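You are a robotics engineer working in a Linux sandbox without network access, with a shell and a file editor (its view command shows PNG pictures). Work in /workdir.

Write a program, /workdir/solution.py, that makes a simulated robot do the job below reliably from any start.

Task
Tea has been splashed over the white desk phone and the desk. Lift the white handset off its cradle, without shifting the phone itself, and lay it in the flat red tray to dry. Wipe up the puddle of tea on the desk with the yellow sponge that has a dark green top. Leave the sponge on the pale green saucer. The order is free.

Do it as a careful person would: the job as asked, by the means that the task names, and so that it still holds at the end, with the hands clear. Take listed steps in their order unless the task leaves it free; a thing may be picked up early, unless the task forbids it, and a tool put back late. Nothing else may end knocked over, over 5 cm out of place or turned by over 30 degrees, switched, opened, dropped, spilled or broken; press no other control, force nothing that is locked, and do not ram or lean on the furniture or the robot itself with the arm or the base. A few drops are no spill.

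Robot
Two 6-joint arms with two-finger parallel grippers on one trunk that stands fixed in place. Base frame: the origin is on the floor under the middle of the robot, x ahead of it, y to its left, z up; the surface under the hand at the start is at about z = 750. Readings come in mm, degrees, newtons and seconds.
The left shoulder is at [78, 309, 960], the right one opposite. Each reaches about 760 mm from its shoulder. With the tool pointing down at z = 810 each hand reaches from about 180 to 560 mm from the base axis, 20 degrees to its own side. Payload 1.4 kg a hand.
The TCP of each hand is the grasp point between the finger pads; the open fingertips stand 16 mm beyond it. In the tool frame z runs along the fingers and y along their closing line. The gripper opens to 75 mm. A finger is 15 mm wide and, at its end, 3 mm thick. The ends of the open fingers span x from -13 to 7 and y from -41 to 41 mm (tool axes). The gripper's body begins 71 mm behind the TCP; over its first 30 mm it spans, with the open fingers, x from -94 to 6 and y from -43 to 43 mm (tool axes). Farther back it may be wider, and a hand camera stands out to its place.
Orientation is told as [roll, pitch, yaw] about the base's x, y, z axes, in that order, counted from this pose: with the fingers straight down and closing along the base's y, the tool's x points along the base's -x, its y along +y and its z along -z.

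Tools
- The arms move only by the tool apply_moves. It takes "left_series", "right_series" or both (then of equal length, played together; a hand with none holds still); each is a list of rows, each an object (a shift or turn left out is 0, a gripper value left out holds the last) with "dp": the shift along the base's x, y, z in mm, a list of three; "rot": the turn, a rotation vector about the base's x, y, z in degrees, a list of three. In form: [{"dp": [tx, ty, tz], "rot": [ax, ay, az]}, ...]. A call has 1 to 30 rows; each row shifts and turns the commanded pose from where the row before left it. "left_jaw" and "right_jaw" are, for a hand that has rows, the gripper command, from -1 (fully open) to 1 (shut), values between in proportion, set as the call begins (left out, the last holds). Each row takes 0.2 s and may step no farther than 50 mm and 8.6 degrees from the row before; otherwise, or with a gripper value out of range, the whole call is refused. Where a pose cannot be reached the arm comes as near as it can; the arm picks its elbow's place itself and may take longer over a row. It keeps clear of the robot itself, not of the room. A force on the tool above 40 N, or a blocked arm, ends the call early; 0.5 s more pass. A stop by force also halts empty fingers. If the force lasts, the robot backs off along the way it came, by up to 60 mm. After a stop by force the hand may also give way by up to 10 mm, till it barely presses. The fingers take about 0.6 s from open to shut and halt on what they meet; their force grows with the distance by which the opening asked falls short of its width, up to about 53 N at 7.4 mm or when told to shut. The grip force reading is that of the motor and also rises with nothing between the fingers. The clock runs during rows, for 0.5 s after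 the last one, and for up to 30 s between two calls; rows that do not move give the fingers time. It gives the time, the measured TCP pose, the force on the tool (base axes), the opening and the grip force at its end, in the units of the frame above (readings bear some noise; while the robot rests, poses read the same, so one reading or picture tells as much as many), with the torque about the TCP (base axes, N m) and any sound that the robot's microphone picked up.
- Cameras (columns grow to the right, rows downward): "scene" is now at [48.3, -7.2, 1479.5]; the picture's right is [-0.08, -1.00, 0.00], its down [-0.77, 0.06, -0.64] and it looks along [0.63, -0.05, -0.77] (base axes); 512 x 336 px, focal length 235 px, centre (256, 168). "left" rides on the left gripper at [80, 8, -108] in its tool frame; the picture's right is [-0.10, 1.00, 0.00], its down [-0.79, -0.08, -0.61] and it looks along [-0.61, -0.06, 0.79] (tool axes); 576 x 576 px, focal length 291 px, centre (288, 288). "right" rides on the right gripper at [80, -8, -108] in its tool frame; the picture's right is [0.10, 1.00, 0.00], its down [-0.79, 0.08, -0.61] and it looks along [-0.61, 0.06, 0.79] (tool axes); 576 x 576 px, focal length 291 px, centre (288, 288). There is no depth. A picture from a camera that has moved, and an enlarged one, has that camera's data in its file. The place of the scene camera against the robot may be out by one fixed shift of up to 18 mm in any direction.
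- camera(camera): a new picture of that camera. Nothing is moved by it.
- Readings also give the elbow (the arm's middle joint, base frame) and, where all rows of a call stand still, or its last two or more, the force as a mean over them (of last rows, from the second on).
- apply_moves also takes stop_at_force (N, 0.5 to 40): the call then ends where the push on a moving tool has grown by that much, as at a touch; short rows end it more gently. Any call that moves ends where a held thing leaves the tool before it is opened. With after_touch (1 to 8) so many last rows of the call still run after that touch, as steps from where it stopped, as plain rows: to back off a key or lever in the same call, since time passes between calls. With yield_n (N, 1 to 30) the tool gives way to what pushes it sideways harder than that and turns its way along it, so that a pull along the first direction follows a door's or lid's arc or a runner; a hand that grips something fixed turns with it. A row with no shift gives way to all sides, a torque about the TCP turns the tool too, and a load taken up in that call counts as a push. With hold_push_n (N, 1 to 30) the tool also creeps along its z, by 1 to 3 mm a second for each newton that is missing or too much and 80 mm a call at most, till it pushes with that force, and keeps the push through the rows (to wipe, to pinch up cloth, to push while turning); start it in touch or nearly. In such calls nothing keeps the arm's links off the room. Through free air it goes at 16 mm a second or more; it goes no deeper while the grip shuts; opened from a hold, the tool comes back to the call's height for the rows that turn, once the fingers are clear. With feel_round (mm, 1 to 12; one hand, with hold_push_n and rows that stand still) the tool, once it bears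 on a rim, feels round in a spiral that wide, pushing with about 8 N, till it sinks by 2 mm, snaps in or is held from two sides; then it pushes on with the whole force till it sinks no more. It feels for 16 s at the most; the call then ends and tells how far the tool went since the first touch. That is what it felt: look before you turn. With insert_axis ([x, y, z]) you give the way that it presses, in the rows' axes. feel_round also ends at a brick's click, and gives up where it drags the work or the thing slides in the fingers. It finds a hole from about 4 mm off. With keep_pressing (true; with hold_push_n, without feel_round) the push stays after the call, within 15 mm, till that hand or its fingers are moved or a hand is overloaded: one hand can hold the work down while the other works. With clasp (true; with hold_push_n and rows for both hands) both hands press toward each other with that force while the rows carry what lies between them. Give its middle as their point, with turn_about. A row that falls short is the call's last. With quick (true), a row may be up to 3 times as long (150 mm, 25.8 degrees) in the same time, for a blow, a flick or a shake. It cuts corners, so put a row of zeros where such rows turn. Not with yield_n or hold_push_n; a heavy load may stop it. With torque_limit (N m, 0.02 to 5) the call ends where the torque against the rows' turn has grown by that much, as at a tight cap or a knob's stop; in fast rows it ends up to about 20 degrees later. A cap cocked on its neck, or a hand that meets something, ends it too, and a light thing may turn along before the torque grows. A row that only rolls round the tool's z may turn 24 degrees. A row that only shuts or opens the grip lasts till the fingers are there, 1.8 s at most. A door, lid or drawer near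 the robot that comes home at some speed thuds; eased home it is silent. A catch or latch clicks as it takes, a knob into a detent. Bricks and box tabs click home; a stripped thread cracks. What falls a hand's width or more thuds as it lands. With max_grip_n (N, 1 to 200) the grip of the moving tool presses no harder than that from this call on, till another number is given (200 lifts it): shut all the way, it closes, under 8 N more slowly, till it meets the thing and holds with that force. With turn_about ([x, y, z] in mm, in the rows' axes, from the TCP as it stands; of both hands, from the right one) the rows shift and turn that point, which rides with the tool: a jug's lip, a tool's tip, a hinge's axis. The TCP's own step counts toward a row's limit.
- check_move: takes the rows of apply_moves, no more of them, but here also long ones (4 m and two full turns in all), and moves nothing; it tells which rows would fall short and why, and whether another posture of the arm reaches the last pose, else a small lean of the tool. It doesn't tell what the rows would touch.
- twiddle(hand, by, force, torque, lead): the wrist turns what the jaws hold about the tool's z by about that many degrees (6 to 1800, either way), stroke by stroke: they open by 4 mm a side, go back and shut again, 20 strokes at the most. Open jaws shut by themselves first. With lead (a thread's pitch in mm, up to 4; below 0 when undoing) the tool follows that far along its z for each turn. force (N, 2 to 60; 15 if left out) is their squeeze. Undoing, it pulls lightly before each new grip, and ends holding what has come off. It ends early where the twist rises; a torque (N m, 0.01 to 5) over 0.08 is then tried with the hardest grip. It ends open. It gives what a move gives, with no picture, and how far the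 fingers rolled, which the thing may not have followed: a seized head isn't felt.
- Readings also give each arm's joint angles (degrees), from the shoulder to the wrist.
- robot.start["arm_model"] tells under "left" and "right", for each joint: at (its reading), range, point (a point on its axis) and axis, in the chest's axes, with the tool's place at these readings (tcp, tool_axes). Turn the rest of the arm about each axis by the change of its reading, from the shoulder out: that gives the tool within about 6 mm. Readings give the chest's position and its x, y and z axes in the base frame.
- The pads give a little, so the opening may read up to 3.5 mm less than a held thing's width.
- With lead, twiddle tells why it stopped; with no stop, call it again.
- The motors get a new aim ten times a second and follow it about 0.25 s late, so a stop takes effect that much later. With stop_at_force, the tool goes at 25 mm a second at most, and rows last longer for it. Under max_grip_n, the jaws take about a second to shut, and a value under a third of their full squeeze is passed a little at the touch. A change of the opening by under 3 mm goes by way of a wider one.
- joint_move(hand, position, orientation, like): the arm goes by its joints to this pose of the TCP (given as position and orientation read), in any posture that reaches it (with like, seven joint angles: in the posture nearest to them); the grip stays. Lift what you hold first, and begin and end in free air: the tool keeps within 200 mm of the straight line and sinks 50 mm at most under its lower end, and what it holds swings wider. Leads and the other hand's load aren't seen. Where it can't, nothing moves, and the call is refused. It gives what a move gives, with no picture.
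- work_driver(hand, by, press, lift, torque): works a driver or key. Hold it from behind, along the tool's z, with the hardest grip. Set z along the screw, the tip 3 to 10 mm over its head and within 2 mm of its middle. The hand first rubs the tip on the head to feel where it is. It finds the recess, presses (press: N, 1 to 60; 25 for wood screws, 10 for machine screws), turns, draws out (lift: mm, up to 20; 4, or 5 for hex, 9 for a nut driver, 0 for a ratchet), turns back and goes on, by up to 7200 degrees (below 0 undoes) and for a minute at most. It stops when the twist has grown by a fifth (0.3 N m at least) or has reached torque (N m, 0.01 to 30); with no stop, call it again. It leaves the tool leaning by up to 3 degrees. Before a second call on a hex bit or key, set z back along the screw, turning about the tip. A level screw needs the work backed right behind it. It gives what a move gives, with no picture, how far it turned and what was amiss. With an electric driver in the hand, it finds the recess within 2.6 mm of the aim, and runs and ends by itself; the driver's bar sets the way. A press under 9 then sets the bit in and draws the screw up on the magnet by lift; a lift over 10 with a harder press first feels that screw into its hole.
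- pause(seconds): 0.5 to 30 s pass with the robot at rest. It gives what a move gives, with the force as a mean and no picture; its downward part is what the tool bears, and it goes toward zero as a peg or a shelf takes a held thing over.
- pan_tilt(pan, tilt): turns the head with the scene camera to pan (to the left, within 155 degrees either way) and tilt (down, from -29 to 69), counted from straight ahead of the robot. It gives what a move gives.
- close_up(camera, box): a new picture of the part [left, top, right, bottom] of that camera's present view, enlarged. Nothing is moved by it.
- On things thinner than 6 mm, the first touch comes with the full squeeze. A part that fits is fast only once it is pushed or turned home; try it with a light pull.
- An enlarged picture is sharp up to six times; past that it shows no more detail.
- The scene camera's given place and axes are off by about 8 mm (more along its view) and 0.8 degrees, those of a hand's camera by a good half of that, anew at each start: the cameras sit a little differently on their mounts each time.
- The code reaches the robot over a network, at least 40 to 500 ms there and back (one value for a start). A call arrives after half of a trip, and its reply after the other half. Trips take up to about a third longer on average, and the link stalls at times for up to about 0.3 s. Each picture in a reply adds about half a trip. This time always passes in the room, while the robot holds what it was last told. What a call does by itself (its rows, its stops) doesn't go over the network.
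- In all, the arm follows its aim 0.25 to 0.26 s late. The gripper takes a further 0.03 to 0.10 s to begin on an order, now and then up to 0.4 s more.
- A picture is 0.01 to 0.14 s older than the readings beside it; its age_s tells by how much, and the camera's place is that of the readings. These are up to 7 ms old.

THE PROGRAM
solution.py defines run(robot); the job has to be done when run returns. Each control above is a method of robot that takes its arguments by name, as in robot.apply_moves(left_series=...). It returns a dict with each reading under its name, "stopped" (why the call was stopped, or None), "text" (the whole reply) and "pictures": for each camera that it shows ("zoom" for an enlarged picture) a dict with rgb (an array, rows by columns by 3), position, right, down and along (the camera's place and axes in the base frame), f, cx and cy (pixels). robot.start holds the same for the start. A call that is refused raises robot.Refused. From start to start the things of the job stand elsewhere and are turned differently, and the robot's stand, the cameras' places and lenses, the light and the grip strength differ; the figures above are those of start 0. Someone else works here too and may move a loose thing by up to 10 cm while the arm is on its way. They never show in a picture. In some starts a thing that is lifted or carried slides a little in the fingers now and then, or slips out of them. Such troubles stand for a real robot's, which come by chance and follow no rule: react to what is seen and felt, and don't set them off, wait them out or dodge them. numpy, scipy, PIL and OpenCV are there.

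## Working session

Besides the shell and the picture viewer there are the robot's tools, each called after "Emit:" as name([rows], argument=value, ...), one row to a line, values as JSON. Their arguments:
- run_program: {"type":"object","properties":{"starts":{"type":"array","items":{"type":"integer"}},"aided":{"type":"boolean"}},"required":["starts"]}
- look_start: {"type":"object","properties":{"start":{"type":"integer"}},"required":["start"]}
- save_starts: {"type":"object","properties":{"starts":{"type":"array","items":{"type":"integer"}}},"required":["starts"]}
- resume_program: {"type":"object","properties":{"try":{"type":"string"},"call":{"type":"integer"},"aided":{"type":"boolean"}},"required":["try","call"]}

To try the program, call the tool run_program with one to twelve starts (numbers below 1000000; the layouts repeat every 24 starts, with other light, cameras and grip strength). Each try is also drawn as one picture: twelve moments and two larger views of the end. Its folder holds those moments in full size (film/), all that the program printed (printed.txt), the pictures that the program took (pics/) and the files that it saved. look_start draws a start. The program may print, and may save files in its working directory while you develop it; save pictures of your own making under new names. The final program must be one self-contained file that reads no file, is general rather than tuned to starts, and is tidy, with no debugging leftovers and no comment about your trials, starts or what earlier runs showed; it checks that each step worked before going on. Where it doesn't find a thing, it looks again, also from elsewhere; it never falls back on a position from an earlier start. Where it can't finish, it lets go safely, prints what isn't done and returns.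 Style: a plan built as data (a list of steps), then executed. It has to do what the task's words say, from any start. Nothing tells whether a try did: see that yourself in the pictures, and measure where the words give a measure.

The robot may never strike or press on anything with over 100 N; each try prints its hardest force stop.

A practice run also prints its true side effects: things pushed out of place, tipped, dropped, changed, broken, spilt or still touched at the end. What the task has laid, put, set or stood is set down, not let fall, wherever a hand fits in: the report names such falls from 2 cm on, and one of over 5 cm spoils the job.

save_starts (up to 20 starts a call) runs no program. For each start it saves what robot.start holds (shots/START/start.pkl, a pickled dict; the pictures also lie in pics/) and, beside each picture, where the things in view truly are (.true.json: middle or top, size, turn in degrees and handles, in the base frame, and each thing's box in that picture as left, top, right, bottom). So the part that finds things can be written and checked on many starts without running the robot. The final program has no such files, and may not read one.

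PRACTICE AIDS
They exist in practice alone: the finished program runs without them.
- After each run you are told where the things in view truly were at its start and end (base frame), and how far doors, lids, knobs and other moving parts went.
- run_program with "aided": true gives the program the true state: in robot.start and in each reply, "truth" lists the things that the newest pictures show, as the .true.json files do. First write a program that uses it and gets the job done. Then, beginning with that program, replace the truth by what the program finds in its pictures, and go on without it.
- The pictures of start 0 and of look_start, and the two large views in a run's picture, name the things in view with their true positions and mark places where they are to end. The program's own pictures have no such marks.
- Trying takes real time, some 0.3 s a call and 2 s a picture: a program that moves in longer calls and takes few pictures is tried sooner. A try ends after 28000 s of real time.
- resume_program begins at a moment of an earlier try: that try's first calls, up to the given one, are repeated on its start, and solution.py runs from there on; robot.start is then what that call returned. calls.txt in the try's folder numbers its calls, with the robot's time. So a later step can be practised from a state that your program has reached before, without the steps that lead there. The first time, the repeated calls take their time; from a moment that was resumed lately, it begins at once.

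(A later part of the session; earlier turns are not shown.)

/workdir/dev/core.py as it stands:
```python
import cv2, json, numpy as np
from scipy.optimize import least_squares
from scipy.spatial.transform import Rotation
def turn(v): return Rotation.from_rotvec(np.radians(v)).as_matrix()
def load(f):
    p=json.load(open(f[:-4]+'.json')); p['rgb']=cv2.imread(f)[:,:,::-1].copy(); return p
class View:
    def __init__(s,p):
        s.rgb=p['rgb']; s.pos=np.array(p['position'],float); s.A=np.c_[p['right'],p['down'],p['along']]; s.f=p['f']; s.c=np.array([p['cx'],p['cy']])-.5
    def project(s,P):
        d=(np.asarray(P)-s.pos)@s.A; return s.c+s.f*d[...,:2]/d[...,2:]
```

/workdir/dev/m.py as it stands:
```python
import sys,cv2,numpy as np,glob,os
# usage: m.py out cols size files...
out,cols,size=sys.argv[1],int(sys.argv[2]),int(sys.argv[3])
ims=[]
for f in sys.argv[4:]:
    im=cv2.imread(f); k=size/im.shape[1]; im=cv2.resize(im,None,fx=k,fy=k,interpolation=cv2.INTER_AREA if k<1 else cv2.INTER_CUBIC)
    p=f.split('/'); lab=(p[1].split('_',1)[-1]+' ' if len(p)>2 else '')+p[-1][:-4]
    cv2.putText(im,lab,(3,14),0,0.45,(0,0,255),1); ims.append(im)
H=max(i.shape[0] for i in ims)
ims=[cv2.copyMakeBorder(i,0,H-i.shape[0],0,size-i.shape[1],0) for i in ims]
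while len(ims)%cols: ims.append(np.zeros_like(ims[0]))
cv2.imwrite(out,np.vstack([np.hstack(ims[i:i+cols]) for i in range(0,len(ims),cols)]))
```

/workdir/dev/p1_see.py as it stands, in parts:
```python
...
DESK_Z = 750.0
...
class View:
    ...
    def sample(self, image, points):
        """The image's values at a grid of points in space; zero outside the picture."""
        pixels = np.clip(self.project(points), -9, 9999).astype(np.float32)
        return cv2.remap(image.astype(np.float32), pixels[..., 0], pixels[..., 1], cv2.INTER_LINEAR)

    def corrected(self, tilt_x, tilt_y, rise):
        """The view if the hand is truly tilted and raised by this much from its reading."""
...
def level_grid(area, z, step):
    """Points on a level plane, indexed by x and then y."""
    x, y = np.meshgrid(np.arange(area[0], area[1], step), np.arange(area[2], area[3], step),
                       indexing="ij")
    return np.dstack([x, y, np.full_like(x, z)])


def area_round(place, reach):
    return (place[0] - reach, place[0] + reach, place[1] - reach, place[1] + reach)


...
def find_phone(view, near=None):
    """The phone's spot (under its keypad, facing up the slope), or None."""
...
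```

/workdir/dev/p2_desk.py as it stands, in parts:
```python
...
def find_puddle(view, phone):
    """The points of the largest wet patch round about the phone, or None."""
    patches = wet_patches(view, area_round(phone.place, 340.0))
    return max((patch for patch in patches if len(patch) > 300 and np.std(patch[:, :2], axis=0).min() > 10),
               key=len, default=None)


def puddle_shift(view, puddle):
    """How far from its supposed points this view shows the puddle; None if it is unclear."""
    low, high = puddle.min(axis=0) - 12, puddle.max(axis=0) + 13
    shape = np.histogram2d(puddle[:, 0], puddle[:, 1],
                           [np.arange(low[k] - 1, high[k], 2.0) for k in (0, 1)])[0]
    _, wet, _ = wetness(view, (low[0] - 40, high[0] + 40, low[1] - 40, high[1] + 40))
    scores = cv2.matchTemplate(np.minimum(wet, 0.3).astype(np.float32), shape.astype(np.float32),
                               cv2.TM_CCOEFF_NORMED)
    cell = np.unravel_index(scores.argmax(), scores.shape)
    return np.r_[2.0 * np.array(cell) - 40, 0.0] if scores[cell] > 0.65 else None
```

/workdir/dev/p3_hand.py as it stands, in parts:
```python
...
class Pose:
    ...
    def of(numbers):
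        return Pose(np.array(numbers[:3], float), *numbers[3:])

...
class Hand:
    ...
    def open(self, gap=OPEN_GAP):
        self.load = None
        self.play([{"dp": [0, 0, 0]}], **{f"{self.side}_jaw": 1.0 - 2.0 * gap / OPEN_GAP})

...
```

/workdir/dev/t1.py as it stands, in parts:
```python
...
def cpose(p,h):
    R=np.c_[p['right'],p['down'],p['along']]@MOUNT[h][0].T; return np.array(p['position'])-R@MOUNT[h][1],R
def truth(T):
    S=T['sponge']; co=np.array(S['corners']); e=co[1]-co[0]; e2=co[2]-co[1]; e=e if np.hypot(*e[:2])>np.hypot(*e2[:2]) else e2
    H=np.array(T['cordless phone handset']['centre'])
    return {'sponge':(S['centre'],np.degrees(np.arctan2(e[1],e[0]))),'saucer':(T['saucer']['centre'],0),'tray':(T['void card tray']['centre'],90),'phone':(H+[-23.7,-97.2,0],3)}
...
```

```bash
cd /workdir; cut -c1-700 runs/007_start0/log.txt; python3 dev/m.py dev/a.png 4 400 $(ls runs/007_start0/pics/*_right.png | tail -11)
```

```text
1 apply_moves left_series=5r [-49.6 -18.5  21.7] -> t1.9 [ 232.5  420.7 1009.4] [19.7  0.1 -0.2] F[1.8, 0.1, 2.1] gap75.0 f0.2 TEXT left joints allow a turn about the tool's z of: [110.0, -140.0]
2 apply_moves right_series=9r [ -71.7 -279.    11.8] -> t4.5 [ 229.3 -420.1 1009.2] [-19.8  -0.   -0.3] F[0.1, -1.1, 0.3] gap75.0 f0.1 TEXT right joints allow a turn about the tool's z of: [140.0, -110.0]
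3 pan_tilt pan=-6 tilt=58
4 camera camera=scene handset=[569.0, 225.0, 811.0] y-87.0 t13 sponge=[474.0, -108.0, 766.0] top782.0 saucer=[477.0, -310.0, 756.0]
5 close_up camera=scene box=[112, 100, 433, 267] handset=[569.0, 225.0, 811.0] y-87.0 t13 sponge=[474.0, -108.0, 766.0] top782.0 saucer=[477.0, -310.0, 756.0]
      find_phone  (array([557.6, 147.4, 750. ]), np.float64(4.4))
      find_thing sponge (array([488.4, -91.7, 750. ]), np.float64(68.4))
      find_thing saucer (array([ 490.8, -295. ,  750. ]), np.float64(0.3))
      find_puddle  1559 pts [403.   60.6 750. ]
6 check_move right_series=1r [ 365.  300. -230.] TEXT right hand would fall short: row 1 (row 1: the arm can't take that pose from this posture; short by 10.0 mm and 2.0 degrees; no clear posture reaches the last pose from here; it does with the tool turned by [-1.0, -14.0, -6.0] degrees about the base axes)
{'stopped': None, 'text': "right hand would fall short: row 1 (row 1: the arm can't take that pose from this posture; short by 10.0 mm and 2.0 degrees; no clear posture reaches the last pose from here; it does with the tool turned by [-1.0, -14.0, -6.0] degrees about the base axes)", 'right hand would fall short': "row 1 (row 1: the arm can't take that pose from this posture; short by 10.0 mm and 2.0 degrees; no clear posture reaches the last pose from here; it does with the tool turned by [-1.0, -14.0, -6.0] degrees about the base axes)", 'pictures': {}}
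7 check_move right_series=1r [ 365.  300. -230.] TEXT every row is in reach
{'stopped': None, 'text': 'every row is in reach', 'every row is in reach': '', 'pictures': {}}
8 check_move right_series=1r [ 365.  300. -230.] TEXT every row is in reach
{'stopped': None, 'text': 'every row is in reach', 'every row is in reach': '', 'pictures': {}}
9 apply_moves right_series=18r [ 162.7  469.8 -200. ] -> t14.8 [393.8  50.8 816.2] [45.8 20.5 -0.2] F[-2.6, -3.3, 1.4] gap75.0 f0.0 TEXT right joints allow a turn about the tool's z of: [120.0, -120.0]
10 camera camera=right handset=[569.0, 225.0, 811.0] y-87.0 t13 sponge=[474.0, -108.0, 766.0] top782.0 saucer=[477.0, -310.0, 756.0] key=[555.0, 128.0, 792.0]
      puddle_shift  None
11 apply_moves right_series=3r [ 0.  0. 70.] -> t16.6 [391.3  46.8 871.5] [45.9 19.  -0.2] F[-2.9, -2.8, -3.0] gap75.0 f0.0 TEXT right joints allow a turn about the tool's z of: [120.0, -120.0]
12 apply_moves right_series=5r [  94.6 -144.2  -20. ] -> t18.2 [485.4 -94.5 861.9] [68.  28.  -0.5] F[0.4, -0.2, -0.1] gap75.0 f0.1 TEXT right joints allow a turn about the tool's z of: [160.0, -70.0]
13 apply_moves right_series=1r [ 1.9  0.  -1.9] -> t19.1 [487.1 -94.4 860.3] [68.3 28.2  0.1] F[-7.9, -2.6, 0.3] gap75.0 f0.1 TEXT right joints allow a turn about the tool's z of: [170.0, -70.0]
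14 camera camera=right handset=[569.0, 225.0, 811.0] y-87.0 t13 sponge=[474.0, -108.0, 766.0] top782.0 saucer=[477.0, -310.0, 756.0] tray=[600.0, -120.0, 756.0] y-90.0 t0 key=[555.0, 128.0, 792.0]
      find_thing sponge (array([ 475.8, -102.5,  757.2]), np.float64(70.7))
15 apply_moves right_series=2r [-12.3 -10.9 -41.1] -> t20.7 [ 477.4 -104.1  822.5] [71.  27.8  0. ] F[2.1, 1.4, 0.9] gap75.0 f0.2 TEXT right joints allow a turn about the tool's z of: [170.0, -70.0]
16 apply_moves right_series=1r [-2.6 -1.2 -3.3] -> t21.7 [ 473.1 -104.9  815.5] [70.9 27.9  0.3] F[6.0, 0.6, 0.5] gap75.0 f0.2 TEXT right joints allow a turn about the tool's z of: [170.0, -70.0]
17 apply_moves right_series=1r [ 1.7 -0.4  3.7] -> t22.5 [ 472.4 -105.2  814.3] [70.8 27.8  0.5] F[-5.6, -2.2, 0.3] gap75.0 f0.1 TEXT right joints allow a turn about the tool's z of: [170.0, -70.0]
18 apply_moves right_series=1r [ 2.4 -0.1  4.9] -> t23.4 [ 472.9 -106.1  814.8] [70.7 27.6  0.4] F[-3.2, -1.2, -1.3] gap75.0 f0.0 TEXT right joints allow a turn about the tool's z of: [170.0, -70.0]
19 camera camera=right handset=[569.0, 225.0, 811.0] y-87.0 t13 sponge=[474.0, -108.0, 766.0] top782.0 saucer=[477.0, -310.0, 756.0] tray=[600.0, -120.0, 756.0] y-90.0 t0 key=[555.0, 128.0, 792.0]
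      find_thing sponge (array([ 475.2, -102. ,  756.3]), np.float64(70.7))
20 apply_moves right_series=1r [1.3 1.2 3.5] -> t24.7 [ 473.9 -106.   816.9] [70.7 27.7  0.3] F[-0.9, 0.9, -1.8] gap75.0 f0.0 TEXT right joints allow a turn about the tool's z of: [170.0, -70.0]
21 apply_moves right_series=1r [0.3 1.1 1.4] -> t25.6 [ 476.3 -105.3  821.1] [70.8 28.3 -0.4] F[3.4, 1.3, -0.6] gap75.0 f0.0 TEXT right joints allow a turn about the tool's z of: [170.0, -70.0]
22 apply_moves right_series=1r [-2.1  0.4 -2.8] -> t26.4 [ 476.  -104.8  820.7] [70.8 28.4 -0.5] F[5.0, 2.3, -1.1] gap75.0 f0.1 TEXT right joints allow a turn about the tool's z of: [170.0, -70.0]
23 apply_moves right_series=1r [-1.8 -0.1 -2.4] -> t27.3 [ 473.9 -105.8  819.5] [70.5 28.   0.1] F[-5.3, -1.4, -0.5] gap75.0 f0.0 TEXT right joints allow a turn about the tool's z of: [170.0, -70.0]
24 camera camera=right handset=[569.0, 225.0, 811.0] y-87.0 t13 sponge=[474.0, -108.0, 766.0] top782.0 saucer=[477.0, -310.0, 756.0] tray=[600.0, -120.0, 756.0] y-90.0 t0 key=[555.0, 128.0, 792.0]
      find_thing sponge (array([ 475. , -101.4,  756.1]), np.float64(71.1))
25 apply_moves right_series=1r [ 0.2  1.6 -9.4] -> t28.7 [ 477.6 -103.4  819.1] [70.8 28.7 -0.9] F[-0.6, 0.6, 2.9] gap75.0 f0.0 TEXT right joints allow a turn about the tool's z of: [170.0, -70.0]
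26 apply_moves right_series=1r [-3.5 -0.8 -9. ] -> t29.6 [ 474.6 -103.7  809.8] [71.1 28.1 -0.1] F[0.8, 0.8, 2.4] gap75.0 f0.0 TEXT right joints allow a turn about the tool's z of: [170.0, -70.0]
27 camera camera=right handset=[569.0, 225.0, 811.0] y-87.0 t13 sponge=[474.0, -108.0, 766.0] top782.0 saucer=[477.0, -310.0, 756.0] tray=[600.0, -120.0, 756.0] y-90.0 t0 key=[555.0, 128.0, 792.0]
      find_thing sponge (array([ 474.2, -100.9,  755.8]), np.float64(71.0))
mount [array([2.5, 4.6, 0.6]), array([ 3.1,  4.4, -0.2]), array([3. , 4.5, 0.5]), array([3.4, 4.1, 0.1]), array([3. , 4.8, 0.2])]
28 apply_moves right_series=1r [-1.4 -0.1 -3. ] -> t31.0 [ 473.  -103.6  806.9] [71.  27.9  0.3] F[3.2, 0.8, 1.1] gap75.0 f0.0 TEXT right joints allow a turn about the tool's z of: [170.0, -70.0]
29 apply_moves right_series=5r [  0.2  -0.2 -24.1] stop_at_force=10.0 -> t32.6 [ 473.3 -103.7  782.6] [70.9 27.8  0.3] F[0.4, -1.1, 1.2] gap75.0 f0.0 TEXT right joints allow a turn about the tool's z of: [170.0, -70.0]
30 camera camera=right handset=[569.0, 225.0, 811.0] y-87.0 t13 sponge=[474.0, -108.0, 766.0] top782.0 saucer=[477.0, -310.0, 756.0] tray=[600.0, -120.0, 756.0] y-90.0 t0 key=[555.0, 128.0, 792.0]
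      find_thing sponge (array([ 473.4, -100.6,  755.7]), np.float64(71.3))
31 apply_moves right_series=3r [0 0 0] max_grip_n=5 right_jaw=1.0 -> t35.6 [ 472.6 -103.7  780.4] [71.  28.   0.1] F[-0.4, 0.1, 1.6] gap55.8 f4.1 TEXT right joints allow a turn about the tool's z of: [170.0, -70.0]
32 apply_moves right_series=3r [0 0 0] max_grip_n=5 right_jaw=1.0 -> t36.8 [ 472.6 -103.7  780.4] [71.  28.   0.1] F[-0.7, -1.0, 1.5] gap55.8 f3.1 TEXT right joints allow a turn about the tool's z of: [170.0, -70.0]
33 camera camera=right handset=[569.0, 225.0, 811.0] y-87.0 t13 sponge=[474.0, -108.0, 766.0] top782.0 saucer=[477.0, -310.0, 756.0] tray=[600.0, -120.0, 756.0] y-90.0 t0 key=[555.0, 128.0, 792.0]
34 apply_moves right_series=3r [0 0 0] max_grip_n=8 right_jaw=1.0 -> t38.3 [ 472.6 -103.5  780.5] [71.  28.   0.1] F[1.3, -0.2, 1.1] gap48.7 f5.7 TEXT right joints allow a turn about the tool's z of: [170.0, -70.0]
35 apply_moves right_series=3r [0 0 0] max_grip_n=8 right_jaw=1.0 -> t39.5 [ 472.6 -103.4  780.5] [71. 28.  0.] F[0.2, -0.2, 2.1] gap48.5 f5.8 TEXT right joints allow a turn about the tool's z of: [170.0, -70.0]
36 camera camera=right handset=[569.0, 225.0, 811.0] y-87.0 t13 sponge=[473.0, -108.0, 766.0] top782.0 saucer=[477.0, -310.0, 756.0] tray=[600.0, -120.0, 756.0] y-90.0 t0 key=[555.0, 128.0, 792.0]
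37 apply_moves right_series=3r [0 0 0] max_grip_n=12 right_jaw=1.0 -> t41.0 [ 472.6 -103.4  780.6] [71. 28.  0.] F[-0.5, -0.8, 2.5] gap41.8 f7.1 TEXT right joints allow a turn about the tool's z of: [170.0, -70.0]
38 apply_moves right_series=3r [0 0 0] max_grip_n=12 right_jaw=1.0 -> t42.3 [ 472.7 -103.4  780.7] [71. 28.  0.] F[0.6, -0.8, 2.1] gap40.1 f7.4 TEXT right joints allow a turn about the tool's z of: [170.0, -70.0]
39 camera camera=right handset=[569.0, 225.0, 811.0] y-87.0 t13 sponge=[473.0, -108.0, 766.0] top783.0 saucer=[477.0, -310.0, 756.0] tray=[600.0, -120.0, 756.0] y-90.0 t0 key=[555.0, 128.0, 792.0]
40 apply_moves right_series=3r [0 0 0] max_grip_n=16 right_jaw=1.0 -> t43.8 [ 472.8 -103.3  780.7] [71. 28.  0.] F[-0.1, -0.6, 4.0] gap33.7 f9.8 TEXT right joints allow a turn about the tool's z of: [170.0, -70.0]
41 apply_moves right_series=3r [0 0 0] max_grip_n=16 right_jaw=1.0 -> t45.0 [ 473. -103.  781.] [71.1 28.1  0. ] F[0.6, -0.8, 3.2] gap30.0 f11.7 TEXT right joints allow a turn about the tool's z of: [170.0, -70.0]
42 camera camera=right handset=[569.0, 225.0, 811.0] y-87.0 t13 sponge=[474.0, -107.0, 767.0] top783.0 saucer=[477.0, -310.0, 756.0] tray=[600.0, -120.0, 756.0] y-90.0 t0 key=[555.0, 128.0, 792.0]
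43 apply_moves right_series=2r [ 1.7  0.  41.1] -> t46.4 [ 467.9 -106.4  809.3] [70.9 27.4  0.8] F[-5.2, -1.8, -0.4] gap26.7 f13.1 TEXT right joints allow a turn about the tool's z of: [170.0, -70.0]
44 camera camera=right handset=[569.0, 225.0, 811.0] y-87.0 t13 sponge=[468.0, -109.0, 791.0] top811.0 saucer=[477.0, -310.0, 756.0] tray=[600.0, -120.0, 756.0] y-90.0 t0 key=[555.0, 128.0, 792.0]
      find_thing sponge None
```

View /workdir/dev/a.png

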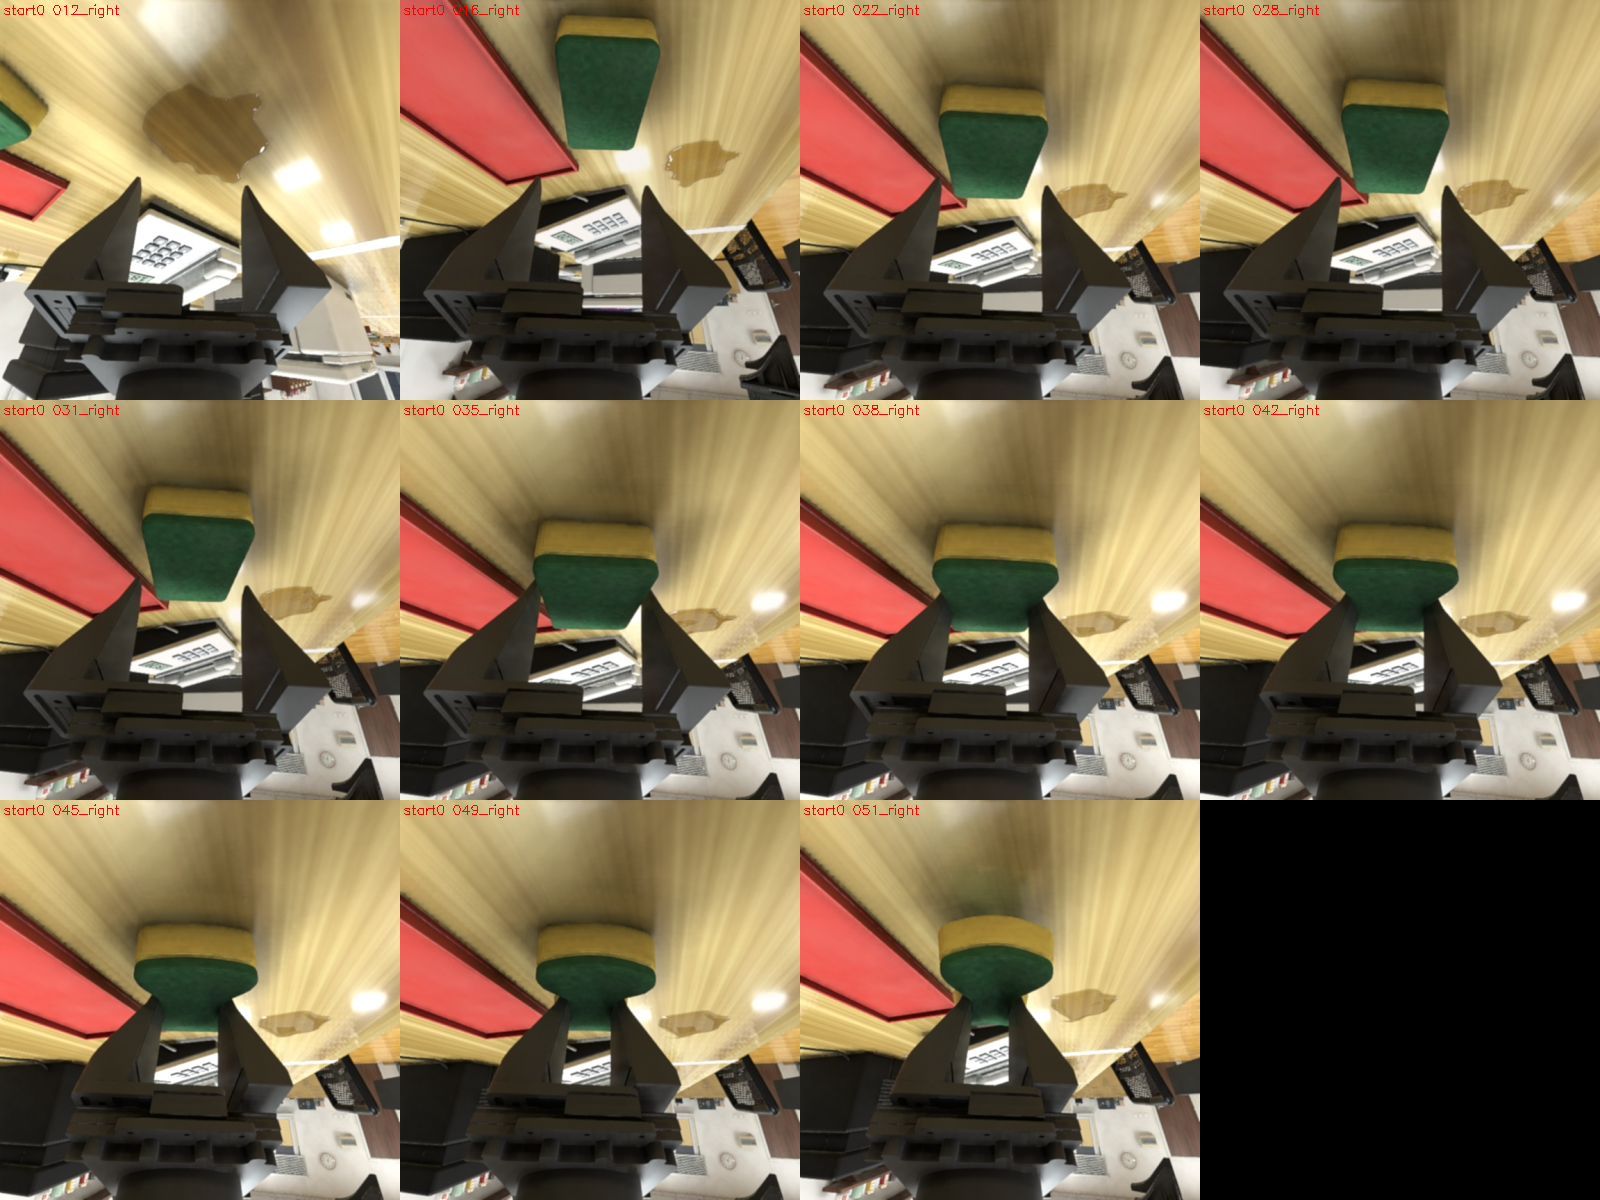

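```bash
cd /workdir; python3 - <<'E'
s=open('/workdir/dev/p2_desk.py').read()
b=s.index('def puddle_shift')
s=s[:b]+'''def puddle_shift(view, puddle):
    """How far from its supposed points this view shows the puddle's edge; None if it is unclear."""
    def edges(image):
        return np.clip(cv2.GaussianBlur(image, (0, 0), 0.8) - cv2.GaussianBlur(image, (0, 0), 3.0), -0.1, 0.1)

    low, high = puddle.min(axis=0) - 14, puddle.max(axis=0) + 14
    shape = np.histogram2d(puddle[:, 0], puddle[:, 1], [np.arange(low[k] - 1, high[k], 2.0) for k in (0, 1)])[0]
    grid = level_grid((low[0] - 44, high[0] + 44, low[1] - 44, high[1] + 44), DESK_Z, 2.0)
    darkness = -np.log(view.sample(view.rgb[..., 2], grid) + 5.0)
    scores = cv2.matchTemplate(edges(darkness), edges(0.4 * shape.astype(np.float32)), cv2.TM_CCOEFF_NORMED)
    cell = np.unravel_index(scores.argmax(), scores.shape)
    global SC; SC = scores[cell]
    return np.r_[2.0 * np.array(cell) - 44, 0.0] if scores[cell] > 0.4 else None
'''
open('/workdir/dev/p2_desk.py','w').write(s)
E
cat > dev/t5.py <<'E'
import sys; sys.path.insert(0,'dev')
from t1 import *
from core import load
exec(open('dev/p2_desk.py').read())
for d in sorted(glob.glob('runs/006_*')):
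    T,log=pickle.load(open(d+'/log.pkl','rb')); tr=truth(T); L={n:(p,r) for n,p,r in log}
    v=View.of(L['all'][0]); ph=find_phone(v); pu=find_puddle(v,ph)
    print(d,len(pu),'true shift',tr['phone'][0][:2]+[-155,-77]-pu.mean(0)[:2],end=' ')
    for n,h in(('lcal','left'),('sponge1','right')):
        p=L[n][0]; print(puddle_shift(View.of(p,pivot=cpose(p,h)[0]),pu),round(float(SC),2),end=' ')
    print()
v=View.of(load('runs/007_start0/pics/005_zoom.png' )) if 0 else View.of(load(sorted(glob.glob('runs/007_start0/pics/*zoom.png'))[0]))
pu=find_puddle(v,find_phone(v)); print(pu.mean(0),puddle_shift(View.of(load('runs/007_start0/pics/012_right.png')),pu),SC)
E
python3 dev/t5.py
```

```text
runs/006_start1 1601 true shift [11.4 -7.2] [ -4. -24.   0.] 0.6 [  6. -14.   0.] 0.61 
runs/006_start12 1452 true shift [-6.2  4.7] [12.  2.  0.] 0.53 None 0.37 
runs/006_start15 1510 true shift [  1.2 -10. ] [ -6. -20.   0.] 0.56 None 0.39 
runs/006_start16 1443 true shift [ 6.3 -4.2] None 0.39 None 0.26 
runs/006_start2 1543 true shift [-10.8   5.3] [-16.   0.   0.] 0.53 None 0.0 
runs/006_start3 1563 true shift [  5.8 -15.6] [ 22. -28.   0.] 0.6 None 0.3 
runs/006_start5 1322 true shift [13.2  4.8] [ 28. -10.   0.] 0.41 [ -8. -16.   0.] 0.5 
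runs/006_start7 1461 true shift [4.3 0.4] [-22.   6.   0.] 0.51 None 0.3 
[403.   60.6 750. ] [-4.  2.  0.] 0.422334
```

```bash
cd /workdir; cat > dev/t6.py <<'E'
import sys; sys.path.insert(0,'dev')
from t1 import *
from core import load
exec(open('dev/p2_desk.py').read())
v=View.of(load(sorted(glob.glob('runs/007_start0/pics/*zoom.png'))[0]))
ph=find_phone(v); pu=find_puddle(v,ph)
p=load('runs/007_start0/pics/012_right.png'); pos,R=cpose(p,'right'); w=View.of(p,R@[3,4.5,.3],pos)
for rise in range(-15,10,3):
    print(rise,puddle_shift(w.corrected(0,0,rise),pu),SC)
s=find_phone(w,ph); print(s, s.place-ph.place)
grid=level_grid(area_round(pu.mean(0),90),750,.5)
a=v.sample(v.rgb,grid); b=w.corrected(0,0,-6).sample(w.rgb,grid)
cv2.imwrite('dev/a.png',np.hstack([a,b])[::-1,::-1,::-1])
E
python3 dev/t6.py
```

```text
-15 [-20.  -6.   0.] 0.4412822
-12 [-18.  -4.   0.] 0.50099015
-9 [-16.  -2.   0.] 0.5289703
-6 [-14.  -2.   0.] 0.524368
-3 [-12.   0.   0.] 0.5063664
0 [-10.   2.   0.] 0.45187533
3 None 0.3821988
6 None 0.30316564
9 None 0.25115058
Spot(place=array([547.6, 156. , 749.8]), yaw=np.float64(8.572198144081813)) [-10.1   8.6  -0.2][ WARN:0@6.801] global loadsave.cpp:1063 imwrite_ Unsupported depth image for selected encoder is fallbacked to CV_8U.
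```

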